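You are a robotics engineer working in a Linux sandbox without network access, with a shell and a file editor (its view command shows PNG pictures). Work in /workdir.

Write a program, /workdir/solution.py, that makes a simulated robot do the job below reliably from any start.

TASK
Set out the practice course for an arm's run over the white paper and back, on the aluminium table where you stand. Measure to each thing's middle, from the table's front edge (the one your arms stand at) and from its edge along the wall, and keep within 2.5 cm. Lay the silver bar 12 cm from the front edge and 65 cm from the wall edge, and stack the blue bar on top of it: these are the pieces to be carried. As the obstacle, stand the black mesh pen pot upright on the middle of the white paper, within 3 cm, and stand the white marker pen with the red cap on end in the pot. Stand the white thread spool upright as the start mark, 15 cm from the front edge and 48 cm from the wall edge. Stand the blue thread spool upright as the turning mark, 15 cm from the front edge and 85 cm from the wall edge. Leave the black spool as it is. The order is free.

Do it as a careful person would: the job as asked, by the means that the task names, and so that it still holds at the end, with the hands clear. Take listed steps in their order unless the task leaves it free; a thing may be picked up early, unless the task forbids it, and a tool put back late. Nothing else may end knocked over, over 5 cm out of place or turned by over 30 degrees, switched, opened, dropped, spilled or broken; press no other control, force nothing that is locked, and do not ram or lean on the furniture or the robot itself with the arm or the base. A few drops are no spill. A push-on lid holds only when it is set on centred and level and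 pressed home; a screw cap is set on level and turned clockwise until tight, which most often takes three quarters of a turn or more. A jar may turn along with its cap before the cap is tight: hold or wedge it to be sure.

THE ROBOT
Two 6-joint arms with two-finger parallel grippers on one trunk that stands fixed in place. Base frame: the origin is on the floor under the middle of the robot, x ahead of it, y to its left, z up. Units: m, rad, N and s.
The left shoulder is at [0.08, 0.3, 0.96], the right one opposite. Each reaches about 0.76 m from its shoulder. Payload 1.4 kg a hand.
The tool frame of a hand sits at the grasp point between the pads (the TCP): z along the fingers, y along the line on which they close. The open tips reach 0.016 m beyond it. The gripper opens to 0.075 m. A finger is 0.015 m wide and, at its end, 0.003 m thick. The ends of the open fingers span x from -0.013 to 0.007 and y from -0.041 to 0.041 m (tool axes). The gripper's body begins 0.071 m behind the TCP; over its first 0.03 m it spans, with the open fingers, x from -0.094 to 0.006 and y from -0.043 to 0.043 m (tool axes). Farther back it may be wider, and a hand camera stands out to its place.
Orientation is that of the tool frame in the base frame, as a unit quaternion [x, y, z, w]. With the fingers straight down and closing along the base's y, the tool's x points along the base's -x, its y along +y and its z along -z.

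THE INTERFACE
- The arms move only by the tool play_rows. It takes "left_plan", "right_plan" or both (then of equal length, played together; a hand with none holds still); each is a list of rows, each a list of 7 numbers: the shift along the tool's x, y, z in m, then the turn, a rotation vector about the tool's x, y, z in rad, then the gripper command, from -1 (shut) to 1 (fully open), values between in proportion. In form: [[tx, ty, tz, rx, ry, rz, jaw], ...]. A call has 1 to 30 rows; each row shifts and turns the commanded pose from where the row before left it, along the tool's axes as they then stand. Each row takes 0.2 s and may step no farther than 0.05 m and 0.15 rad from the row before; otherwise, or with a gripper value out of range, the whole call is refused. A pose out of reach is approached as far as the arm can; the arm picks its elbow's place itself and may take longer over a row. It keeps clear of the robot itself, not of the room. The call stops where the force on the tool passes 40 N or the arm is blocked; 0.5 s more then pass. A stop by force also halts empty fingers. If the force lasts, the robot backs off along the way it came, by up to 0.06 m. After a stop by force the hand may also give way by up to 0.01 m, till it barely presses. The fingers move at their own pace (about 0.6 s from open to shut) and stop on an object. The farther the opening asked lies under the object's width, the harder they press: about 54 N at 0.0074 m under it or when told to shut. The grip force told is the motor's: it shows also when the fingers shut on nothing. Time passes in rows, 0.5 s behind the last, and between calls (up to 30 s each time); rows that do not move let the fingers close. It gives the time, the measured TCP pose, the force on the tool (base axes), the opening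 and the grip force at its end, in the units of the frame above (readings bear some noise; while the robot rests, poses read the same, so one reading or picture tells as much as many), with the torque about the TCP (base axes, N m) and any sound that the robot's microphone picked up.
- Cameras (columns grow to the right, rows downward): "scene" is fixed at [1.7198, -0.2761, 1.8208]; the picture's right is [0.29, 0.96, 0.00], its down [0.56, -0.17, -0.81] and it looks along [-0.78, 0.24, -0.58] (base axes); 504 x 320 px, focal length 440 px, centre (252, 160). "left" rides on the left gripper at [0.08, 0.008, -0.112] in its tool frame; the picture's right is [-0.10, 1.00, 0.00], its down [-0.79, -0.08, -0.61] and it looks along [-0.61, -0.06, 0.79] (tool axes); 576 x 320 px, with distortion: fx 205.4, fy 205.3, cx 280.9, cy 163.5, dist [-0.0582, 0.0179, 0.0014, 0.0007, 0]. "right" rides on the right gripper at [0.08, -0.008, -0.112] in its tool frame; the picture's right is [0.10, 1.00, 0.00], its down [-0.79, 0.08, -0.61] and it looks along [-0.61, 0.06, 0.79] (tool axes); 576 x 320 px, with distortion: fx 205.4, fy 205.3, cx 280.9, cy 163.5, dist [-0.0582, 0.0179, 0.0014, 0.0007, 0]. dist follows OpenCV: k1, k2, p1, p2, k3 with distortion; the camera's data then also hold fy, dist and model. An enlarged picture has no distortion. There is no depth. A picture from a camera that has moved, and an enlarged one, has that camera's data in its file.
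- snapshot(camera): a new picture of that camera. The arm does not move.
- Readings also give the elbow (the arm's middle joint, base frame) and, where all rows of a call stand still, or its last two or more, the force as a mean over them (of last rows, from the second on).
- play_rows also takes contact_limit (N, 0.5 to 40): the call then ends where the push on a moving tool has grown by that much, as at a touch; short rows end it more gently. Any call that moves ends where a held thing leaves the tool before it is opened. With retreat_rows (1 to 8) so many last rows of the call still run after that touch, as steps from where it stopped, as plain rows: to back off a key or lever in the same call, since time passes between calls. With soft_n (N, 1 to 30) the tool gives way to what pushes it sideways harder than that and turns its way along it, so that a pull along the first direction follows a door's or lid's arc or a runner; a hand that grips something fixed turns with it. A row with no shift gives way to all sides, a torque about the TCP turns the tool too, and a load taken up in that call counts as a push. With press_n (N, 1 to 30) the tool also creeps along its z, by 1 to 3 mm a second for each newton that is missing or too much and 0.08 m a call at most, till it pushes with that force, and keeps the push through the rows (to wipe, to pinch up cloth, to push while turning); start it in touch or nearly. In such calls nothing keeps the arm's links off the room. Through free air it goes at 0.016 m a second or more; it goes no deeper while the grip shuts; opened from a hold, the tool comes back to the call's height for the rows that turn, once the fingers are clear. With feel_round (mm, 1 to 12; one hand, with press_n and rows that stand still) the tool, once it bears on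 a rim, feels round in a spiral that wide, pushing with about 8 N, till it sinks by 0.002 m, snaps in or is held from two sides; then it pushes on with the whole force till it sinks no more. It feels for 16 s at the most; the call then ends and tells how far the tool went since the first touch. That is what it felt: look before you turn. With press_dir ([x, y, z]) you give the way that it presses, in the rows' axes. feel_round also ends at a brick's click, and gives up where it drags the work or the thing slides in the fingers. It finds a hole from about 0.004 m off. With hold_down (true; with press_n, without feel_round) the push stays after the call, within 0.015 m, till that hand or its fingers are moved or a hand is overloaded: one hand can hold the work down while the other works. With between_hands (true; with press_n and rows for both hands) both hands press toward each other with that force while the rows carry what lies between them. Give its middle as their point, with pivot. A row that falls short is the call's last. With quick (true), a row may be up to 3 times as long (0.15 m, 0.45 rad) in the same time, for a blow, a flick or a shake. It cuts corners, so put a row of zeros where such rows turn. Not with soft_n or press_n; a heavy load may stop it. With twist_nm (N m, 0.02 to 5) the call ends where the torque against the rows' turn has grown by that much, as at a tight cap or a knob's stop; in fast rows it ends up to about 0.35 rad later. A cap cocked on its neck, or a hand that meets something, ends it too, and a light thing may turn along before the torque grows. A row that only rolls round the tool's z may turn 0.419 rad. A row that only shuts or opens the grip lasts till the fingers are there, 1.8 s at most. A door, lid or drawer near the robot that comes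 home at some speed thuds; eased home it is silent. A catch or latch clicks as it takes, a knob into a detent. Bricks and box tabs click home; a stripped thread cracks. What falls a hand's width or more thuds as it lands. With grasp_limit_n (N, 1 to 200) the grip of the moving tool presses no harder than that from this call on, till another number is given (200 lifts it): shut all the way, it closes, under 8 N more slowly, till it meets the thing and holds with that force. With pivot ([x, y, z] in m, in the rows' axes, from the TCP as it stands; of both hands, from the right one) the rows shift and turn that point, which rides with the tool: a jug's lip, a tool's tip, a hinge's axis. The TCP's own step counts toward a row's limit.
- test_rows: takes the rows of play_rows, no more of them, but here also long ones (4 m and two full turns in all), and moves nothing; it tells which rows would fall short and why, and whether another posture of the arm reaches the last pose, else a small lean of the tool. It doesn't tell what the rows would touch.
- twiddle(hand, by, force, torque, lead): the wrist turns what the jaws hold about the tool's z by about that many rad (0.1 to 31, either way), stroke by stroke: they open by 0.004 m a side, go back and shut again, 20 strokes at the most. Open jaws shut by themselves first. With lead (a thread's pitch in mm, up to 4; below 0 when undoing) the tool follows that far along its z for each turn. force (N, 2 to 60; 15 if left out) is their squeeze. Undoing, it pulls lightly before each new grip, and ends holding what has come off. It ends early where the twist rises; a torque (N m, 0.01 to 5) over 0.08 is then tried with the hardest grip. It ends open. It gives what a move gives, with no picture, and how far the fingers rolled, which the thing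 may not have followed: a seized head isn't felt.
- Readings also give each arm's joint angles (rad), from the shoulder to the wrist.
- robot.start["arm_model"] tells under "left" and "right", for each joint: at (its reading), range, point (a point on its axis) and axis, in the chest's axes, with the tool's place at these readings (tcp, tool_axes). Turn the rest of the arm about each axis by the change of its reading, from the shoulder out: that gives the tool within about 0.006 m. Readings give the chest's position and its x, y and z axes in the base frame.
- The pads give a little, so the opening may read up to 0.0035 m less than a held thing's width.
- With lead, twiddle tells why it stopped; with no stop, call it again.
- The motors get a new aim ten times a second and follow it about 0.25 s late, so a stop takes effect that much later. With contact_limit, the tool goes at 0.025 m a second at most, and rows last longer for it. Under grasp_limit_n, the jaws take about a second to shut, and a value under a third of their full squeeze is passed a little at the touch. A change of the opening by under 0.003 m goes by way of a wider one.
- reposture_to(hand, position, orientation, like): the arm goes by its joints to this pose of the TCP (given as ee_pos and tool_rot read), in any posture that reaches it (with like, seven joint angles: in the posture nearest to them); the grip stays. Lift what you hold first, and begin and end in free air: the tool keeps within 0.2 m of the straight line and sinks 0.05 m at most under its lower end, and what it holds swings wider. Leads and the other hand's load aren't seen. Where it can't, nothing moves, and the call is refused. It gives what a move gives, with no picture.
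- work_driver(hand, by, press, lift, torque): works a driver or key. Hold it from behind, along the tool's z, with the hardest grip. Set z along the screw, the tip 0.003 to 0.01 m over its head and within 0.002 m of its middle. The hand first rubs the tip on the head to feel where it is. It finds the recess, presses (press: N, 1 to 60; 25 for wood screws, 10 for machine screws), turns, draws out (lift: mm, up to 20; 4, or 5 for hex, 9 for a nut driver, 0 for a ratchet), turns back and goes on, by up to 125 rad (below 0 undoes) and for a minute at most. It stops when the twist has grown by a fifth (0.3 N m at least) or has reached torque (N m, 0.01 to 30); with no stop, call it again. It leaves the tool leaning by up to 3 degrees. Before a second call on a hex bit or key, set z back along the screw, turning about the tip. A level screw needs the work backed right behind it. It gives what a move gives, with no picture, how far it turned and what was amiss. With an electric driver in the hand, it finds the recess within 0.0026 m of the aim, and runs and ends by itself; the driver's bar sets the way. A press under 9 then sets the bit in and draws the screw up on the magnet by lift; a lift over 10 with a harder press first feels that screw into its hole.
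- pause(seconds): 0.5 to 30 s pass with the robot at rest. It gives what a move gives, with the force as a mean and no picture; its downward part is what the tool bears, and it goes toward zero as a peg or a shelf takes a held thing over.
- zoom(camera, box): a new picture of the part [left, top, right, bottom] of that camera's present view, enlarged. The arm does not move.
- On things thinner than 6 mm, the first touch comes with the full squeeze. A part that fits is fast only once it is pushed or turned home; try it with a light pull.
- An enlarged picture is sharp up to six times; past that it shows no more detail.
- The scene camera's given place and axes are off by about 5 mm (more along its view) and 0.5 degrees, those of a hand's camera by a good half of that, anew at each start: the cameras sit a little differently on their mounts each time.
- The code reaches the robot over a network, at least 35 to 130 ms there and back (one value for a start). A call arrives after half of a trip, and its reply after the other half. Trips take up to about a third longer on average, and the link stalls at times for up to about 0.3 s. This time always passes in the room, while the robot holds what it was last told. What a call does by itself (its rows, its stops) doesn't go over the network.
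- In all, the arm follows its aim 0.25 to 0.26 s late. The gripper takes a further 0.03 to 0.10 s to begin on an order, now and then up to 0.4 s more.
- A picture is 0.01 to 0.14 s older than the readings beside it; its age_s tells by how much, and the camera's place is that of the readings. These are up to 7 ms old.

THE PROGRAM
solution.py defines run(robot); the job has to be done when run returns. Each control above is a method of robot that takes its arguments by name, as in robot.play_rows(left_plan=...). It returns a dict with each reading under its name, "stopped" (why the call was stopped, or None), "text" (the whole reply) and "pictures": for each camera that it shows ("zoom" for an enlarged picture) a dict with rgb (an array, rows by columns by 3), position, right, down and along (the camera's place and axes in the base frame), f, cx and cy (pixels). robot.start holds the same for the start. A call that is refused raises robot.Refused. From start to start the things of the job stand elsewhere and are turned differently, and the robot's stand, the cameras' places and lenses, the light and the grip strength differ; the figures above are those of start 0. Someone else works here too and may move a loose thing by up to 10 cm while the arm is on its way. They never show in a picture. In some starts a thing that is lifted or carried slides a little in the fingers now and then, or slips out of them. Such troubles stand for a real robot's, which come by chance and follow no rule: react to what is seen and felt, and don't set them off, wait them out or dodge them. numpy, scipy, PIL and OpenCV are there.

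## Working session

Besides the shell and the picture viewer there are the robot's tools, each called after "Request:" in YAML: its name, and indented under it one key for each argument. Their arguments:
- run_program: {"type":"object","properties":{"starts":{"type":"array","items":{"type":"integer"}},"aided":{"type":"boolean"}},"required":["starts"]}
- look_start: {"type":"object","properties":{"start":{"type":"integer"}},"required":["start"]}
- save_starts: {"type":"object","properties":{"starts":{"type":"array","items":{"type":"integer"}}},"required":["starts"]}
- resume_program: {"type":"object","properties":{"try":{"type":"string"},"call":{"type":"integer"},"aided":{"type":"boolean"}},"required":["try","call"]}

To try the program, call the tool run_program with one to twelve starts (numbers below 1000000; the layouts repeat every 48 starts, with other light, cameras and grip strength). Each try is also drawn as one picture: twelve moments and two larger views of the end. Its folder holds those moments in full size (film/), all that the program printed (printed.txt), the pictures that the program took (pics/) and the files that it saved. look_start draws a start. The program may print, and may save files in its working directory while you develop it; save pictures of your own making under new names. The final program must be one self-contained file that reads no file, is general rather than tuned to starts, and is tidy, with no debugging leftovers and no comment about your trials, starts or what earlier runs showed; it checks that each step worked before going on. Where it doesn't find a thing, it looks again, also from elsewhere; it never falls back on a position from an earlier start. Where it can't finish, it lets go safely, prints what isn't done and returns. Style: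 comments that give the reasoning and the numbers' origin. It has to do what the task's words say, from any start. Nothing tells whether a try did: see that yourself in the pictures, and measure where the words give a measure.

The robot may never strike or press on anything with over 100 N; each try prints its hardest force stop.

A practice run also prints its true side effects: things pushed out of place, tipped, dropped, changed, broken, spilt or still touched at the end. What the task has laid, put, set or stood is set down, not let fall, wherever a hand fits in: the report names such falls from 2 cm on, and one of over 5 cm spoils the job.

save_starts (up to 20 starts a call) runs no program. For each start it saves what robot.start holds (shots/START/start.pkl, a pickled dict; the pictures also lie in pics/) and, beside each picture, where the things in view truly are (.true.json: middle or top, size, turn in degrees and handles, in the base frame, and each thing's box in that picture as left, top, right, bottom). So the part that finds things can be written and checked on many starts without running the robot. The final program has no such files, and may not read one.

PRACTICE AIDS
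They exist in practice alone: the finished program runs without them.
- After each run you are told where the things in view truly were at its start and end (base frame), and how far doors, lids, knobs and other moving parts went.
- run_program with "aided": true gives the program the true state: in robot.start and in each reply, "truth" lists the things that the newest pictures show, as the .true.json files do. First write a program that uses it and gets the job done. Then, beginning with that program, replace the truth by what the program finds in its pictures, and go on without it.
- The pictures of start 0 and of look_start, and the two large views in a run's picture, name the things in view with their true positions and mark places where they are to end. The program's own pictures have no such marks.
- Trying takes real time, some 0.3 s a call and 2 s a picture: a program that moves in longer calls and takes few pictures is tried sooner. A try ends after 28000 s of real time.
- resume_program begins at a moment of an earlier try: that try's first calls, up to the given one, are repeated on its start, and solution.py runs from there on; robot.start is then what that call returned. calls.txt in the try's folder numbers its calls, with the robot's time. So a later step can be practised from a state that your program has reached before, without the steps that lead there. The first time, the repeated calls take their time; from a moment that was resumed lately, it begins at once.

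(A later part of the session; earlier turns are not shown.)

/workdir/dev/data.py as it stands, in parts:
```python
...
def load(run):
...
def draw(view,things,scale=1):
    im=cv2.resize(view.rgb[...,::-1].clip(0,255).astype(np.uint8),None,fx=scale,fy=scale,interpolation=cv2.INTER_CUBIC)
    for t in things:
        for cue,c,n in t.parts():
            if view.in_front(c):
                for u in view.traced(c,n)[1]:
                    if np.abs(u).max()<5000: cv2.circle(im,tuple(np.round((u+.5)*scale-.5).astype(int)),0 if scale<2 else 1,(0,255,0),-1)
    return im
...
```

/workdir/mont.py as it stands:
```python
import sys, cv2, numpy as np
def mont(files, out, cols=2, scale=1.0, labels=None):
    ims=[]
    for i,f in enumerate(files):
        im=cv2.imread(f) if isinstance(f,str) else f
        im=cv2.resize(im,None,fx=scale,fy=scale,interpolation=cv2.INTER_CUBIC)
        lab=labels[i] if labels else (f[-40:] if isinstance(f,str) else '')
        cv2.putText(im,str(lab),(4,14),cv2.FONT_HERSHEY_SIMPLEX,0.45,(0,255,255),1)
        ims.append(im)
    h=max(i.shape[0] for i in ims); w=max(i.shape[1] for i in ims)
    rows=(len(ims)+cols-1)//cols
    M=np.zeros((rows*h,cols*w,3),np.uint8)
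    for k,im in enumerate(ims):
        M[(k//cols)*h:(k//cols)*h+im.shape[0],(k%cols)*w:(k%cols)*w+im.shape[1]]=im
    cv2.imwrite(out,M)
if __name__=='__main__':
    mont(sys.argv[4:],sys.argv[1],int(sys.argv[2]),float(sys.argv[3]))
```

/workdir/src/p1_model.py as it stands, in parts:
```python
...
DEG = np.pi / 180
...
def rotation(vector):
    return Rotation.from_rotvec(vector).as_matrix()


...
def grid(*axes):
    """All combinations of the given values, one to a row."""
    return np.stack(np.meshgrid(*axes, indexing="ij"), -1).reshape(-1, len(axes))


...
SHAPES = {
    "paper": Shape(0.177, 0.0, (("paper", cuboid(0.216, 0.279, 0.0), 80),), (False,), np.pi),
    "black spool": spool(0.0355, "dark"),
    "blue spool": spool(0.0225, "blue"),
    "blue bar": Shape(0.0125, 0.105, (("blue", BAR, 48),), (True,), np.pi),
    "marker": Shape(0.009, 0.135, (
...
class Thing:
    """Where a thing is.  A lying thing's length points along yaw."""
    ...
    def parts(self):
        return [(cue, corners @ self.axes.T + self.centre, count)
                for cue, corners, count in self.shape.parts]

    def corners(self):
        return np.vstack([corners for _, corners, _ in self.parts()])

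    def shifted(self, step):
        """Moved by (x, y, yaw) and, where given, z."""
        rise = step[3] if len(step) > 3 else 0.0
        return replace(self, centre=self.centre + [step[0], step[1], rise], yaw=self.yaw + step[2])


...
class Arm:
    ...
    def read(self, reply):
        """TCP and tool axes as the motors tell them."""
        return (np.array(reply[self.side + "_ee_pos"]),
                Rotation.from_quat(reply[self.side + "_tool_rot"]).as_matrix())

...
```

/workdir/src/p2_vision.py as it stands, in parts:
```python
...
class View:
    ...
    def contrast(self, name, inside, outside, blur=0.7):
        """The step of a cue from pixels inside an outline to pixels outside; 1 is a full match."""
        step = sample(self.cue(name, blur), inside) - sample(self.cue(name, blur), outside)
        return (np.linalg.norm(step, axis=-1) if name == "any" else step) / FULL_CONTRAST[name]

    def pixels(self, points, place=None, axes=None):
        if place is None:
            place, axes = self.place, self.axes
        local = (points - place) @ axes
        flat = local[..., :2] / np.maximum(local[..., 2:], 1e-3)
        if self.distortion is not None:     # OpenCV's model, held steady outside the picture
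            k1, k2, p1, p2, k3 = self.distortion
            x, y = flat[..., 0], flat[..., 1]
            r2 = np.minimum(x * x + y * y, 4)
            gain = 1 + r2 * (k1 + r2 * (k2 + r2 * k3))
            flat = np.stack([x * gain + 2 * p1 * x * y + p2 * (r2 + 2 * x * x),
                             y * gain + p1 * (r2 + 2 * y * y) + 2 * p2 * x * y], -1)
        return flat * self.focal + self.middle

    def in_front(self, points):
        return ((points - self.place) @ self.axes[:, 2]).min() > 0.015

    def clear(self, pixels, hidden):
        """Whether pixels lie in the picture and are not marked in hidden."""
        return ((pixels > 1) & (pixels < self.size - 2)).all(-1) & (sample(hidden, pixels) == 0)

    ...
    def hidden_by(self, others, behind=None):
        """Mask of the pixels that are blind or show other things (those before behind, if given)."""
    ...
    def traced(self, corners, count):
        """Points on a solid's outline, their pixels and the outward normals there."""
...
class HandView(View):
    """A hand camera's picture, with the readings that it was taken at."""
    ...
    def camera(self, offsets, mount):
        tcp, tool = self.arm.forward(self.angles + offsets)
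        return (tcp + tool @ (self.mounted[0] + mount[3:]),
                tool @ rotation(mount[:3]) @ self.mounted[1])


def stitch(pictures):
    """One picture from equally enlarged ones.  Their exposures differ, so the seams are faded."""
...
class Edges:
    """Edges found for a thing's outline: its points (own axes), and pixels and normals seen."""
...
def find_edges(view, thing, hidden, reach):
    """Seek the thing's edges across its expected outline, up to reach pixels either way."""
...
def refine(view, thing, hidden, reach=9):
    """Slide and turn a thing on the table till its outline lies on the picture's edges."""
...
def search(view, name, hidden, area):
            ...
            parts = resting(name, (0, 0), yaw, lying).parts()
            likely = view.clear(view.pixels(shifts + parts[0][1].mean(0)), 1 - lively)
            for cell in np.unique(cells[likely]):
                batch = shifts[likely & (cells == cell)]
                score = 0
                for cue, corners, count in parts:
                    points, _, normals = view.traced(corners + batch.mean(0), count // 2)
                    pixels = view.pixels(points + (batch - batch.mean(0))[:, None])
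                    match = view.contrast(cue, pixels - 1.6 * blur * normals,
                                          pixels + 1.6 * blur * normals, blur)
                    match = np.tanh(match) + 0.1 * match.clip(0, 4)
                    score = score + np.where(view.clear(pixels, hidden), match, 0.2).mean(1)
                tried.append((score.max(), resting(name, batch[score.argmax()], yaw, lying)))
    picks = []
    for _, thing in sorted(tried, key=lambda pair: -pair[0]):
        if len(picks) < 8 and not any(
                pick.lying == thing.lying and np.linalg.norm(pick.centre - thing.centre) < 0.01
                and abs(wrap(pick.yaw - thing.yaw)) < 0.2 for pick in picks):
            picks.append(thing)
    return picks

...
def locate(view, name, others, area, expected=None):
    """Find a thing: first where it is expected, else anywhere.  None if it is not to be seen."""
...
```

Request:
run_program:
  starts: [0,2,4,5,6,7,9,10,13,15,16,18]
  aided: true

```text
start 0: the program ran to its end; ended at 20 s after 33 calls; force stops 0; side effects: none; picture: runs/007_start0/film.png
truly, at the start (base frame, m): raw aluminium bar middle [0.712, 0.091, 0.863], turned -88.0 degrees; aluminium table top top [0.871, 0.146, 0.85], turned -90.0 degrees; finished anodised bar middle [0.688, 0.397, 0.862], turned 64.0 degrees; pen pot middle [0.743, -0.13, 0.899], turned 177.0 degrees; sheet of paper middle [0.718, 0.102, 0.85]; marker pen middle [0.501, 0.274, 0.859], turned -155.0 degrees; part-used thread spool middle [0.464, -0.03, 0.895], turned 70.0 degrees; part-used thread spool middle [0.479, -0.347, 0.895], turned 0.0 degrees; computer plug middle [0.43, -0.55, 0.838], turned -90.0 degrees; thread spool middle [0.647, 0.495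, 0.895], turned -90.0 degrees; power lead middle [0.636, -0.551, 0.836]
truly, at the end (base frame, m): raw aluminium bar middle [0.712, 0.091, 0.863], turned -88.0 degrees; aluminium table top top [0.871, 0.146, 0.85], turned -90.0 degrees; finished anodised bar middle [0.688, 0.397, 0.862], turned 64.0 degrees; pen pot middle [0.743, -0.13, 0.899], turned 177.0 degrees; sheet of paper middle [0.718, 0.102, 0.85]; marker pen middle [0.501, 0.274, 0.859], turned -155.0 degrees; part-used thread spool middle [0.464, -0.03, 0.895], turned 70.0 degrees; part-used thread spool middle [0.479, -0.347, 0.895], turned 0.0 degrees; computer plug middle [0.43, -0.55, 0.838], turned -90.0 degrees
truly, parts that move: main switch turns from 0 (shut) to 90 (open) degrees: 90 at the start, 90 to 90 on the way, 90 at the end

start 2: the program ran to its end; ended at 23 s after 36 calls; force stops 0; side effects: none; picture: runs/007_start2/film.png
truly, at the start (base frame, m): raw aluminium bar middle [0.725, 0.096, 0.863], turned -88.0 degrees; aluminium table top top [0.871, 0.146, 0.85], turned -90.0 degrees; finished anodised bar middle [0.653, 0.359, 0.862], turned -56.0 degrees; pen pot middle [0.611, -0.151, 0.899], turned -7.0 degrees; sheet of paper middle [0.718, 0.102, 0.85]; marker pen middle [0.453, 0.109, 0.859], turned -127.0 degrees; part-used thread spool middle [0.497, -0.02, 0.895], turned 162.0 degrees; part-used thread spool middle [0.575, -0.255, 0.895], turned 141.0 degrees; computer plug middle [0.43, -0.55, 0.838], turned -90.0 degrees; thread spool middle [0.647, 0.495, 0.895], turned -90.0 degrees; power lead middle [0.636, -0.551, 0.836]; keyboard lead middle [0.674, -0.603, 0.82]
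truly, at the end (base frame, m): raw aluminium bar middle [0.725, 0.096, 0.863], turned -88.0 degrees; aluminium table top top [0.871, 0.146, 0.85], turned -90.0 degrees; finished anodised bar middle [0.653, 0.359, 0.862], turned -56.0 degrees; pen pot middle [0.611, -0.151, 0.899], turned -7.0 degrees; sheet of paper middle [0.718, 0.102, 0.85]; marker pen middle [0.453, 0.109, 0.859], turned -127.0 degrees; part-used thread spool middle [0.497, -0.02, 0.895], turned 162.0 degrees; part-used thread spool middle [0.575, -0.255, 0.895], turned 141.0 degrees; computer plug middle [0.43, -0.55, 0.838], turned -90.0 degrees
truly, parts that move: main switch turns from 0 (shut) to 90 (open) degrees: 90 at the start, 90 to 90 on the way, 90 at the end

start 4: the program ran to its end; ended at 21 s after 39 calls; force stops 0; side effects: none; picture: runs/007_start4/film.png
truly, at the start (base frame, m): raw aluminium bar middle [0.679, 0.007, 0.863], turned -87.0 degrees; aluminium table top top [0.822, 0.046, 0.85], turned -90.0 degrees; finished anodised bar middle [0.558, 0.302, 0.862], turned 63.0 degrees; pen pot middle [0.724, -0.278, 0.899], turned 180.0 degrees; sheet of paper middle [0.668, 0.002, 0.85]; marker pen middle [0.396, 0.226, 0.859], turned -64.0 degrees; part-used thread spool middle [0.409, -0.186, 0.895], turned -156.0 degrees; part-used thread spool middle [0.476, -0.367, 0.895], turned -55.0 degrees; thread spool middle [0.597, 0.395, 0.895], turned -90.0 degrees
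truly, at the end (base frame, m): raw aluminium bar middle [0.679, 0.007, 0.863], turned -87.0 degrees; aluminium table top top [0.822, 0.046, 0.85], turned -90.0 degrees; finished anodised bar middle [0.558, 0.302, 0.862], turned 63.0 degrees; pen pot middle [0.724, -0.278, 0.899], turned 180.0 degrees; sheet of paper middle [0.668, 0.002, 0.85]; marker pen middle [0.396, 0.226, 0.859], turned -64.0 degrees; part-used thread spool middle [0.409, -0.186, 0.895], turned -156.0 degrees; part-used thread spool middle [0.476, -0.367, 0.895], turned -55.0 degrees; computer plug middle [0.38, -0.65, 0.838], turned -90.0 degrees
truly, parts that move: main switch turns from 0 (shut) to 90 (open) degrees: 90 at the start, 90 to 90 on the way, 90 at the end

start 5: the program ran to its end; ended at 23 s after 35 calls; force stops 0; side effects: none; picture: runs/007_start5/film.png
truly, at the start (base frame, m): raw aluminium bar middle [0.676, 0.01, 0.863], turned -87.0 degrees; aluminium table top top [0.822, 0.046, 0.85], turned -90.0 degrees; finished anodised bar middle [0.575, 0.304, 0.862], turned 111.0 degrees; pen pot middle [0.643, -0.212, 0.899], turned -178.0 degrees; sheet of paper middle [0.668, 0.002, 0.85]; marker pen middle [0.427, 0.14, 0.859], turned 58.0 degrees; part-used thread spool middle [0.423, -0.143, 0.895], turned -49.0 degrees; part-used thread spool middle [0.442, -0.267, 0.895], turned -46.0 degrees; thread spool middle [0.597, 0.395, 0.895], turned -90.0 degrees; power lead middle [0.586, -0.651, 0.836]
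truly, at the end (base frame, m): raw aluminium bar middle [0.676, 0.01, 0.863], turned -87.0 degrees; aluminium table top top [0.822, 0.046, 0.85], turned -90.0 degrees; finished anodised bar middle [0.575, 0.304, 0.862], turned 111.0 degrees; pen pot middle [0.643, -0.212, 0.899], turned -178.0 degrees; sheet of paper middle [0.668, 0.002, 0.85]; marker pen middle [0.427, 0.14, 0.859], turned 58.0 degrees; part-used thread spool middle [0.423, -0.143, 0.895], turned -49.0 degrees; part-used thread spool middle [0.442, -0.267, 0.895], turned -46.0 degrees; computer plug middle [0.38, -0.65, 0.838], turned -90.0 degrees
truly, parts that move: main switch turns from 0 (shut) to 90 (open) degrees: 90 at the start, 90 to 90 on the way, 90 at the end

start 6: the program ran to its end; ended at 22 s after 33 calls; force stops 0; side effects: none; picture: runs/007_start6/film.png
truly, at the start (base frame, m): raw aluminium bar middle [0.663, 0.104, 0.863], turned -88.0 degrees; aluminium table top top [0.822, 0.146, 0.85], turned -90.0 degrees; finished anodised bar middle [0.608, 0.304, 0.862], turned 141.0 degrees; pen pot middle [0.681, -0.122, 0.899], turned -6.0 degrees; sheet of paper middle [0.668, 0.102, 0.85]; marker pen middle [0.473, 0.206, 0.859], turned -91.0 degrees; part-used thread spool middle [0.411, -0.128, 0.895], turned 35.0 degrees; part-used thread spool middle [0.467, -0.346, 0.895], turned -102.0 degrees; computer plug middle [0.38, -0.55, 0.838], turned -90.0 degrees; thread spool middle [0.597, 0.495, 0.895], turned -90.0 degrees; power lead middle [0.586, -0.551, 0.836]; keyboard lead middle [0.624, -0.603, 0.82]
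truly, at the end (base frame, m): raw aluminium bar middle [0.663, 0.104, 0.863], turned -88.0 degrees; aluminium table top top [0.822, 0.146, 0.85], turned -90.0 degrees; finished anodised bar middle [0.608, 0.304, 0.862], turned 141.0 degrees; pen pot middle [0.681, -0.122, 0.899], turned -6.0 degrees; sheet of paper middle [0.668, 0.102, 0.85]; marker pen middle [0.473, 0.206, 0.859], turned -91.0 degrees; part-used thread spool middle [0.411, -0.128, 0.895], turned 35.0 degrees; part-used thread spool middle [0.467, -0.346, 0.895], turned -102.0 degrees; computer plug middle [0.38, -0.55, 0.838], turned -90.0 degrees
truly, parts that move: main switch turns from 0 (shut) to 90 (open) degrees: 90 at the start, 90 to 90 on the way, 90 at the end

start 7: the program ran to its end; ended at 23 s after 33 calls; force stops 0; side effects: none; picture: runs/007_start7/film.png
truly, at the start (base frame, m): raw aluminium bar middle [0.676, 0.11, 0.863], turned -87.0 degrees; aluminium table top top [0.822, 0.146, 0.85], turned -90.0 degrees; finished anodised bar middle [0.628, 0.282, 0.862], turned 67.0 degrees; pen pot middle [0.566, -0.111, 0.899], turned 92.0 degrees; sheet of paper middle [0.668, 0.102, 0.85]; marker pen middle [0.496, 0.325, 0.859], turned 147.0 degrees; part-used thread spool middle [0.417, -0.093, 0.895], turned 95.0 degrees; part-used thread spool middle [0.473, -0.322, 0.895], turned 168.0 degrees; computer plug middle [0.38, -0.55, 0.838], turned -90.0 degrees; thread spool middle [0.597, 0.495, 0.895], turned -90.0 degrees; power lead middle [0.586, -0.551, 0.836]; keyboard lead middle [0.624, -0.603, 0.82]
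truly, at the end (base frame, m): raw aluminium bar middle [0.676, 0.11, 0.863], turned -87.0 degrees; aluminium table top top [0.822, 0.146, 0.85], turned -90.0 degrees; finished anodised bar middle [0.628, 0.282, 0.862], turned 67.0 degrees; pen pot middle [0.566, -0.111, 0.899], turned 92.0 degrees; sheet of paper middle [0.668, 0.102, 0.85]; marker pen middle [0.496, 0.325, 0.859], turned 147.0 degrees; part-used thread spool middle [0.417, -0.093, 0.895], turned 95.0 degrees; part-used thread spool middle [0.473, -0.322, 0.895], turned 168.0 degrees; computer plug middle [0.38, -0.55, 0.838], turned -90.0 degrees; thread spool middle [0.597, 0.495, 0.895], turned -90.0 degrees
truly, parts that move: main switch turns from 0 (shut) to 90 (open) degrees: 90 at the start, 90 to 90 on the way, 90 at the end

start 9: the program ran to its end; ended at 21 s after 33 calls; force stops 0; side effects: none; picture: runs/007_start9/film.png
truly, at the start (base frame, m): raw aluminium bar middle [0.669, 0.098, 0.863], turned -87.0 degrees; aluminium table top top [0.822, 0.146, 0.85], turned -90.0 degrees; finished anodised bar middle [0.595, 0.355, 0.862], turned -77.0 degrees; pen pot middle [0.7, -0.131, 0.899], turned 107.0 degrees; sheet of paper middle [0.668, 0.102, 0.85]; marker pen middle [0.483, 0.167, 0.859], turned 19.0 degrees; part-used thread spool middle [0.405, -0.078, 0.895], turned -13.0 degrees; part-used thread spool middle [0.463, -0.167, 0.895], turned -42.0 degrees; computer plug middle [0.38, -0.55, 0.838], turned -90.0 degrees; thread spool middle [0.597, 0.495, 0.895], turned -90.0 degrees; power lead middle [0.586, -0.551, 0.836]; keyboard lead middle [0.624, -0.603, 0.82]
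truly, at the end (base frame, m): raw aluminium bar middle [0.669, 0.098, 0.863], turned -87.0 degrees; aluminium table top top [0.822, 0.146, 0.85], turned -90.0 degrees; finished anodised bar middle [0.595, 0.355, 0.862], turned -77.0 degrees; pen pot middle [0.7, -0.131, 0.899], turned 107.0 degrees; sheet of paper middle [0.668, 0.102, 0.85]; marker pen middle [0.483, 0.167, 0.859], turned 19.0 degrees; part-used thread spool middle [0.405, -0.078, 0.895], turned -13.0 degrees; part-used thread spool middle [0.463, -0.167, 0.895], turned -42.0 degrees; computer plug middle [0.38, -0.55, 0.838], turned -90.0 degrees
truly, parts that move: main switch turns from 0 (shut) to 90 (open) degrees: 90 at the start, 90 to 90 on the way, 90 at the end

start 10: the program ran to its end; ended at 21 s after 35 calls; force stops 0; side effects: none; picture: runs/007_start10/film.png
truly, at the start (base frame, m): raw aluminium bar middle [0.676, 0.11, 0.863], turned -87.0 degrees; aluminium table top top [0.822, 0.146, 0.85], turned -90.0 degrees; finished anodised bar middle [0.652, 0.313, 0.862], turned -65.0 degrees; pen pot middle [0.698, -0.101, 0.899], turned 88.0 degrees; sheet of paper middle [0.668, 0.102, 0.85]; marker pen middle [0.447, 0.304, 0.859], turned 16.0 degrees; part-used thread spool middle [0.393, -0.084, 0.895], turned -76.0 degrees; part-used thread spool middle [0.45, -0.242, 0.895], turned 137.0 degrees; computer plug middle [0.38, -0.55, 0.838], turned -90.0 degrees; thread spool middle [0.597, 0.495, 0.895], turned -90.0 degrees; power lead middle [0.586, -0.551, 0.836]; keyboard lead middle [0.624, -0.603, 0.82]
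truly, at the end (base frame, m): raw aluminium bar middle [0.676, 0.11, 0.863], turned -87.0 degrees; aluminium table top top [0.822, 0.146, 0.85], turned -90.0 degrees; finished anodised bar middle [0.652, 0.313, 0.862], turned -65.0 degrees; pen pot middle [0.698, -0.101, 0.899], turned 88.0 degrees; sheet of paper middle [0.668, 0.102, 0.85]; marker pen middle [0.447, 0.304, 0.859], turned 16.0 degrees; part-used thread spool middle [0.393, -0.084, 0.895], turned -76.0 degrees; part-used thread spool middle [0.45, -0.242, 0.895], turned 137.0 degrees; computer plug middle [0.38, -0.55, 0.838], turned -90.0 degrees; thread spool middle [0.597, 0.495, 0.895], turned -90.0 degrees
truly, parts that move: main switch turns from 0 (shut) to 90 (open) degrees: 90 at the start, 90 to 90 on the way, 90 at the end

start 13: the program ran to its end; ended at 22 s after 36 calls; force stops 0; side effects: none; picture: runs/007_start13/film.png
truly, at the start (base frame, m): raw aluminium bar middle [0.666, 0.106, 0.863], turned -87.0 degrees; aluminium table top top [0.822, 0.146, 0.85], turned -90.0 degrees; finished anodised bar middle [0.563, 0.362, 0.862], turned -95.0 degrees; pen pot middle [0.638, -0.247, 0.899], turned 6.0 degrees; sheet of paper middle [0.668, 0.102, 0.85]; marker pen middle [0.359, 0.17, 0.859], turned 74.0 degrees; part-used thread spool middle [0.436, -0.108, 0.895], turned 38.0 degrees; part-used thread spool middle [0.467, -0.198, 0.895], turned 145.0 degrees; computer plug middle [0.38, -0.55, 0.838], turned -90.0 degrees; thread spool middle [0.597, 0.495, 0.895], turned -90.0 degrees; power lead middle [0.586, -0.551, 0.836]; keyboard lead middle [0.624, -0.603, 0.82]
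truly, at the end (base frame, m): raw aluminium bar middle [0.666, 0.106, 0.863], turned -87.0 degrees; aluminium table top top [0.822, 0.146, 0.85], turned -90.0 degrees; finished anodised bar middle [0.563, 0.362, 0.862], turned -95.0 degrees; pen pot middle [0.638, -0.247, 0.899], turned 6.0 degrees; sheet of paper middle [0.668, 0.102, 0.85]; marker pen middle [0.359, 0.17, 0.859], turned 74.0 degrees; part-used thread spool middle [0.436, -0.108, 0.895], turned 38.0 degrees; part-used thread spool middle [0.467, -0.198, 0.895], turned 145.0 degrees; computer plug middle [0.38, -0.55, 0.838], turned -90.0 degrees; thread spool middle [0.597, 0.495, 0.895], turned -90.0 degrees
truly, parts that move: main switch turns from 0 (shut) to 90 (open) degrees: 90 at the start, 90 to 90 on the way, 90 at the end

start 15: the program ran to its end; ended at 23 s after 39 calls; force stops 0; side effects: none; picture: runs/007_start15/film.png
truly, at the start (base frame, m): raw aluminium bar middle [0.713, 0.159, 0.863], turned -88.0 degrees; aluminium table top top [0.871, 0.196, 0.85], turned -90.0 degrees; finished anodised bar middle [0.592, 0.354, 0.862], turned 115.0 degrees; pen pot middle [0.7, -0.19, 0.899], turned 98.0 degrees; sheet of paper middle [0.718, 0.152, 0.85]; marker pen middle [0.438, 0.321, 0.859], turned 50.0 degrees; part-used thread spool middle [0.499, 0.0, 0.895], turned 166.0 degrees; part-used thread spool middle [0.523, -0.266, 0.895], turned 90.0 degrees; computer plug middle [0.43, -0.5, 0.838], turned -90.0 degrees; power lead middle [0.636, -0.501, 0.836]; thread spool middle [0.647, 0.545, 0.895], turned -90.0 degrees; keyboard lead middle [0.674, -0.553, 0.82]
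truly, at the end (base frame, m): raw aluminium bar middle [0.713, 0.159, 0.863], turned -88.0 degrees; aluminium table top top [0.871, 0.196, 0.85], turned -90.0 degrees; finished anodised bar middle [0.592, 0.354, 0.862], turned 115.0 degrees; pen pot middle [0.7, -0.19, 0.899], turned 98.0 degrees; sheet of paper middle [0.718, 0.152, 0.85]; marker pen middle [0.438, 0.321, 0.859], turned 50.0 degrees; part-used thread spool middle [0.499, 0.0, 0.895], turned 166.0 degrees; part-used thread spool middle [0.523, -0.266, 0.895], turned 90.0 degrees; computer plug middle [0.43, -0.5, 0.838], turned -90.0 degrees
truly, parts that move: main switch turns from 0 (shut) to 90 (open) degrees: 90 at the start, 90 to 90 on the way, 90 at the end

start 16: the program ran to its end; ended at 23 s after 36 calls; force stops 0; side effects: none; picture: runs/007_start16/film.png
truly, at the start (base frame, m): raw aluminium bar middle [0.677, 0.098, 0.863], turned -87.0 degrees; aluminium table top top [0.822, 0.146, 0.85], turned -90.0 degrees; finished anodised bar middle [0.554, 0.348, 0.862], turned -81.0 degrees; pen pot middle [0.722, -0.127, 0.899], turned 179.0 degrees; sheet of paper middle [0.668, 0.102, 0.85]; marker pen middle [0.47, 0.139, 0.859], turned -160.0 degrees; part-used thread spool middle [0.431, -0.091, 0.895], turned 133.0 degrees; part-used thread spool middle [0.46, -0.337, 0.895], turned -115.0 degrees; computer plug middle [0.38, -0.55, 0.838], turned -90.0 degrees; thread spool middle [0.597, 0.495, 0.895], turned -90.0 degrees; power lead middle [0.586, -0.551, 0.836]; keyboard lead middle [0.624, -0.603, 0.82]
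truly, at the end (base frame, m): raw aluminium bar middle [0.677, 0.098, 0.863], turned -87.0 degrees; aluminium table top top [0.822, 0.146, 0.85], turned -90.0 degrees; finished anodised bar middle [0.554, 0.348, 0.862], turned -81.0 degrees; pen pot middle [0.722, -0.127, 0.899], turned 179.0 degrees; sheet of paper middle [0.668, 0.102, 0.85]; marker pen middle [0.47, 0.139, 0.859], turned -160.0 degrees; part-used thread spool middle [0.431, -0.091, 0.895], turned 133.0 degrees; part-used thread spool middle [0.46, -0.337, 0.895], turned -115.0 degrees; computer plug middle [0.38, -0.55, 0.838], turned -90.0 degrees
truly, parts that move: main switch turns from 0 (shut) to 90 (open) degrees: 90 at the start, 90 to 90 on the way, 90 at the end

start 18: the program ran to its end; ended at 23 s after 33 calls; force stops 0; side effects: none; picture: runs/007_start18/film.png
truly, at the start (base frame, m): raw aluminium bar middle [0.663, 0.093, 0.863], turned -88.0 degrees; aluminium table top top [0.822, 0.146, 0.85], turned -90.0 degrees; finished anodised bar middle [0.621, 0.372, 0.862], turned -28.0 degrees; pen pot middle [0.68, -0.159, 0.899], turned -179.0 degrees; sheet of paper middle [0.668, 0.102, 0.85]; marker pen middle [0.446, 0.161, 0.859], turned 98.0 degrees; part-used thread spool middle [0.413, -0.125, 0.895], turned -22.0 degrees; part-used thread spool middle [0.452, -0.335, 0.895], turned 123.0 degrees; computer plug middle [0.38, -0.55, 0.838], turned -90.0 degrees; thread spool middle [0.597, 0.495, 0.895], turned -90.0 degrees; power lead middle [0.586, -0.551, 0.836]; keyboard lead middle [0.624, -0.603, 0.82]
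truly, at the end (base frame, m): raw aluminium bar middle [0.663, 0.093, 0.863], turned -88.0 degrees; aluminium table top top [0.822, 0.146, 0.85], turned -90.0 degrees; finished anodised bar middle [0.621, 0.372, 0.862], turned -28.0 degrees; pen pot middle [0.68, -0.159, 0.899], turned -179.0 degrees; sheet of paper middle [0.668, 0.102, 0.85]; marker pen middle [0.446, 0.161, 0.859], turned 98.0 degrees; part-used thread spool middle [0.413, -0.125, 0.895], turned -22.0 degrees; part-used thread spool middle [0.452, -0.335, 0.895], turned 123.0 degrees; computer plug middle [0.38, -0.55, 0.838], turned -90.0 degrees
truly, parts that move: main switch turns from 0 (shut) to 90 (open) degrees: 90 at the start, 90 to 90 on the way, 90 at the end
```

```bash
cd /workdir && cat > src/p3_calib.py <<'E'


# ---------------------------------------------------------------------------- calibration

def slide_edges(view, thing, hidden, reach):
    """Like find_edges for a camera that is far off: slide the outline over the picture whole."""
    if not view.in_front(thing.corners()):
        return None
    traces = [(cue, *view.traced(corners, count // 2)) for cue, corners, count in thing.parts()]
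    shifts = grid(*[np.arange(-reach, reach + 1, 2.0)] * 2)
    scores = np.mean([view.match(cue, pixels + shifts[:, None], normals, hidden, 1.5)
                      for cue, _, pixels, normals in traces], 0)
    points, pixels, normals = (np.vstack([trace[i] for trace in traces]) for i in (1, 2, 3))
    pixels = pixels + shifts[scores.argmax()]
    return Edges((points - thing.centre) @ thing.axes, pixels, normals, scores.max(),
                 view.clear(pixels, hidden).mean())


def adjust(scene, hands, arms, things, sightings, tolerance):
    """Fit the scene camera, the arms' errors and the things' places to all sightings at once.

    A sighting is (view, name, edges).  Edges that stay more than about tolerance pixels off
    lose their say, so that a wrong match or a thing that has been moved does no harm.
    """
    names = list(things)
    seen = {view: [(names.index(name), edges) for other, name, edges in sightings if other is view]
            for view in [scene] + hands}
    # The expected errors, from the robot's description: the scene camera 0.5 degrees and 5 mm
    # (more along its view), the joints some degrees, the hand cameras half the scene's errors.
    spread = np.r_[[0.5 * DEG] * 3, 0.006, 0.006, 0.012,
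                   ([2.5 * DEG] * 6 + [0.3 * DEG] * 3 + [0.003] * 3) * 2, [0.05, 0.05, 0.2] * len(names)]

    def unpack(scaled):
        values = scaled * spread
        place, axes = scene.given
        cameras = {scene: (place + axes @ values[3:6], axes @ rotation(values[:3]))}
        errors = dict(zip(arms, values[6:30].reshape(2, 2, 6)))
        cameras.update({view: view.camera(*errors[view.arm]) for view in hands})
        return cameras, errors, [things[name].shifted(step)
                                 for name, step in zip(names, values[30:].reshape(-1, 3))]

    def residuals(scaled):
        cameras, errors, moved = unpack(scaled)
        frames = [(thing.axes.T, thing.centre) for thing in moved]
        misfits = []
        for view, found in seen.items():
            if found:
                points = np.vstack([edges.points @ frames[i][0] + frames[i][1] for i, edges in found])
                off = view.pixels(points, *cameras[view]) - np.vstack([e.pixels for _, e in found])
                misfits.append((off * np.vstack([e.normals for _, e in found])).sum(1))
        misfit = np.concatenate(misfits) / tolerance
        # Neighbouring edges share their errors, so each counts half.
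        return np.r_[0.5 * np.sign(misfit) * np.sqrt(np.log1p(misfit ** 2)), scaled]

    place, axes = scene.given
    start = np.r_[Rotation.from_matrix(axes.T @ scene.axes).as_rotvec(), (scene.place - place) @ axes,
                  np.ravel([(arm.offsets, arm.mount) for arm in arms]), np.zeros(3 * len(names))]
    cameras, errors, moved = unpack(least_squares(residuals, start / spread, max_nfev=12).x)
    for view, (place, axes) in cameras.items():
        view.place, view.axes = place, axes
    for arm in arms:
        arm.offsets, arm.mount = errors[arm]
    return dict(zip(names, moved))


def calibrate(scene, hands, arms, things):
    """Bring all pictures to agree, from coarse to fine.  Gives the things and the sightings."""
    # At first a thing may show 50 pixels off: 5 degrees of the hand and 35 mm of the map.
    for reach, tolerance in ((50, 12), (20, 5), (6, 2), (3, 1.2)):
        sightings = []
        for view in [scene] + hands:
            for name, thing in things.items():
                hidden = view.hidden_by([other for other in things.values() if other is not thing],
                                        None if name == "paper" else thing)
                if reach < 10 or view is scene:
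                    edges = find_edges(view, thing, hidden, min(reach, 4))
                    good = edges.support > 0.5 and edges.visible > 0.25
                else:
                    edges = slide_edges(view, thing, view.blind, reach)
                    good = edges and edges.support > 0.7 and edges.visible > 0.6
                if good:
                    sightings.append((view, name, edges))
        things = adjust(scene, hands, arms, things, sightings, tolerance)
    return things, sightings
E
python3 - <<'E'
s=open('/workdir/src/p2_vision.py').read()
s=s.replace('''    def pixels(self, points, place=None''','''    def match(self, name, pixels, normals, hidden, blur):
        """How well outlines, one to a row, lie on steps of a cue: about 1 where they do."""
        step = self.contrast(name, pixels - 1.6 * blur * normals, pixels + 1.6 * blur * normals, blur)
        return np.where(self.clear(pixels, hidden), np.tanh(step) + 0.1 * step.clip(0, 4), 0.2).mean(1)

    def pixels(self, points, place=None''')
a=s.index("                    match = view.contrast(cue, pixels - 1.6"); b=s.index("                tried.append(")
s=s[:a]+"                    score = score + view.match(cue, pixels, normals, hidden, blur)\n"+s[b:]
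open('/workdir/src/p2_vision.py','w').write(s)
E
cd dev && cat >> data.py <<'E'
RUNS7=sorted(glob.glob('/workdir/runs/007_start*'))
E
cat > t4.py <<'E'
from data import *
import os
sel=RUNS7[int(sys.argv[1])::2]
for run in sel:
    tiles,close,hands,T,arms=load(run); v=stitch(tiles); line=run[-7:]; t0=time.time()
    area=lambda P:(P[:,0]>.3)&(P[:,0]<.85)&(P[:,1]>-.5)&(P[:,1]<.6)
    f=run+'/found.pkl'
    if os.path.exists(f) and len(sys.argv)<3: found={n:Thing(*a) for n,a in pickle.load(open(f,'rb')).items()}
    else:
        found={}; l2=line
        for n in SHAPES:
            w,t=locate(v,n,list(found.values()),area); l2+=f' {n[:7]} {w:.2f}'
            if t: found[n]=t
        print(l2,f'{time.time()-t0:.1f}s'); pickle.dump({n:(t.name,t.centre,t.yaw,t.lying) for n,t in found.items()},open(f,'wb'))
    t0=time.time(); H=[HandView(*h) for h in hands]
    found,S=calibrate(v,H,list(arms.values()),found)
    for n,t in found.items(): line+=f" | {n[:6]} {(1000*(t.centre-T[n].centre))[:2].round().astype(int)}"
    print(line,[sum(s[0] is h for s in S) for h in H],'rms %.2f'%np.median(np.abs(np.concatenate([e.misfit(vw,found[n]) for vw,n,e in S]))),f'{time.time()-t0:.1f}s',flush=True)
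    pickle.dump(dict(scene=(v.place,v.axes),arms={s:(a.offsets,a.mount) for s,a in arms.items()},things={n:(t.name,t.centre,t.yaw,t.lying) for n,t in found.items()}),open(run+'/cal.pkl','wb'))
    mont([draw(h,found.values()) for h in H],run+'/cal.png',3,1)
E
export OMP_NUM_THREADS=1; (python3 t4.py 0 > /tmp/o0 2>&1 &  python3 t4.py 1 > /tmp/o1 2>&1; wait); cat /tmp/o0 /tmp/o1
```

```text
_start0 paper 1.00 black s 0.86 blue sp 0.92 blue ba 0.79 marker 0.93 white s 0.94 pot 0.97 silver  0.98 18.6s
_start0 | paper [-2  4] | black  [-2  4] | blue s [0 4] | blue b [-3  5] | marker [-1  3] | white  [-1  3] | pot [-1  4] | silver [-2  4] [2, 7, 3, 5, 5, 5, 7, 4, 7, 4, 5] rms 0.44 14.5s
start13 paper 1.00 black s 0.97 blue sp 0.91 blue ba 1.00 marker 0.91 white s 0.96 pot 0.88 silver  0.97 19.8s
start13 | paper [-9  4] | black  [-10   4] | blue s [-7  2] | blue b [-9  4] | marker [-11   2] | white  [-8  2] | pot [-7  3] | silver [-9  4] [0, 7, 3, 1, 3, 4, 7, 6, 5, 5, 6] rms 0.46 16.1s
start16 paper 0.81 black s 0.78 blue sp 0.92 blue ba 1.00 marker 0.89 white s 0.86 pot 0.94 silver  0.84 18.3s
start16 | paper [ 9 -4] | black  [13 -4] | blue s [ 6 -5] | blue b [12 -3] | marker [11 -4] | white  [ 8 -3] | pot [ 7 -5] | silver [ 9 -4] [1, 7, 3, 2, 3, 6, 7, 4, 6, 6, 5] rms 0.47 15.2s
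_start2 paper 1.00 black s 1.00 blue sp 0.91 blue ba 0.94 marker 0.91 white s 0.41 pot 0.96 silver  0.98 21.7s
_start2 | paper [ 1 -6] | black  [ 3 -7] | blue s [-1 -5] | blue b [ 3 -6] | marker [ 3 -4] | pot [ 0 -5] | silver [ 1 -6] [2, 7, 4, 4, 4, 4, 6, 5, 7, 5, 4] rms 0.48 12.1s
_start5 paper 0.76 black s 0.95 blue sp 0.92 blue ba 1.00 marker 0.93 white s 0.97 pot 0.78 silver  0.97 17.6s
_start5 | paper [-7 -6] | black  [-1 -7] | blue s [-11  -2] | blue b [-2 -5] | marker [-6 -2] | white  [-9 -1] | pot [-10  -5] | silver [-7 -6] [2, 6, 5, 4, 3, 3, 7, 4, 6, 5, 6] rms 0.45 13.6s
_start7 paper 0.55 black s 0.78 blue sp 0.91 blue ba 0.69 marker 0.86 white s 0.93 pot 1.00 silver  0.97 16.6s
_start7 | paper [-325 -344] | black  [3 0] | blue s [-4 -6] | blue b [ 1 -3] | marker [ 1 -3] | white  [-3 -4] | pot [-1 -5] | silver [ 0 -4] [1, 6, 3, 3, 3, 4, 5, 4, 5, 4, 4] rms 0.52 12.2s
start10 paper 1.00 black s 0.95 blue sp 0.91 blue ba 1.00 marker 0.96 white s 0.94 pot 0.82 silver  0.97 17.6s
start10 | paper [-10  16] | black  [-18  17] | blue s [-1 10] | blue b [-14  16] | marker [-15  12] | white  [-4  8] | pot [-5 15] | silver [-10  15] [1, 6, 3, 4, 5, 5, 7, 5, 5, 5, 6] rms 0.50 11.8s
start15 paper 1.00 black s 1.00 blue sp 0.92 blue ba 1.00 marker 0.99 white s 0.93 pot 0.82 silver  0.97 18.1s
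start15 | paper [-13   6] | black  [-17   5] | blue s [-8  4] | blue b [-15   5] | marker [-15   4] | white  [-11   4] | pot [-10   5] | silver [-13   5] [3, 6, 5, 5, 5, 4, 7, 5, 6, 4, 6] rms 0.48 13.9s
start18 paper 0.94 black s 0.75 blue sp 0.92 blue ba 1.00 marker 0.94 white s 0.95 pot 0.94 silver  0.97 19.5s
start18 | paper [-6  6] | black  [-7  7] | blue s [-3  5] | blue b [-7  8] | marker [-6  5] | white  [-5  5] | pot [-4  6] | silver [-6  6] [1, 7, 3, 2, 5, 6, 7, 4, 6, 6, 5] rms 0.41 14.9s
_start4 paper 0.78 black s 0.93 blue sp 0.92 blue ba 1.00 marker 0.79 white s 0.94 pot 0.81 silver  0.97 18.8s
_start4 | paper [4 4] | black  [4 4] | blue s [5 3] | blue b [3 4] | marker [4 4] | white  [4 3] | pot [4 4] | silver [3 4] [2, 5, 6, 4, 4, 4, 7, 5, 5, 5, 5] rms 0.44 13.5s
_start6 paper 1.00 black s 0.92 blue sp 0.92 blue ba 1.00 marker 0.99 white s 1.00 pot 1.00 silver  0.92 18.5s
_start6 | paper [ 9 -2] | black  [13 -1] | blue s [ 6 -3] | blue b [11 -1] | marker [12  0] | white  [ 7 -1] | pot [ 7 -3] | silver [ 9 -2] [2, 7, 4, 2, 4, 6, 7, 6, 6, 5, 5] rms 0.44 15.6s
_start9 paper 1.00 black s 0.90 blue sp 0.92 blue ba 1.00 marker 0.81 white s 0.94 pot 0.97 silver  0.96 17.2s
_start9 | paper [ 1 -4] | black  [ 5 -4] | blue s [-1 -3] | blue b [ 4 -4] | marker [ 1 -2] | white  [ 0 -3] | pot [-1 -5] | silver [ 1 -4] [2, 7, 3, 2, 5, 5, 7, 4, 6, 6, 6] rms 0.44 13.2s
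```

```bash
cd /workdir/dev && cat > t2.py <<'E'
from data import *
ims=[]
for s in ('7','2'):
    run='../runs/007_start'+s
    tiles,close,hands,T,arms=load(run); v=stitch(tiles)
    found={n:Thing(*a) for n,a in pickle.load(open(run+'/found.pkl','rb')).items()}
    found['paper']=refine(v,T['paper'].shifted([-.024,-.007,0]) if s=='7' else found['paper'],v.blind)[0]
    ims.append(draw(v,found.values(),1)); print(v.size)
mont(ims,'/workdir/view/a.png',1,1)
E
python3 t2.py
```

```text
[1202  407]
[1010  788]
```

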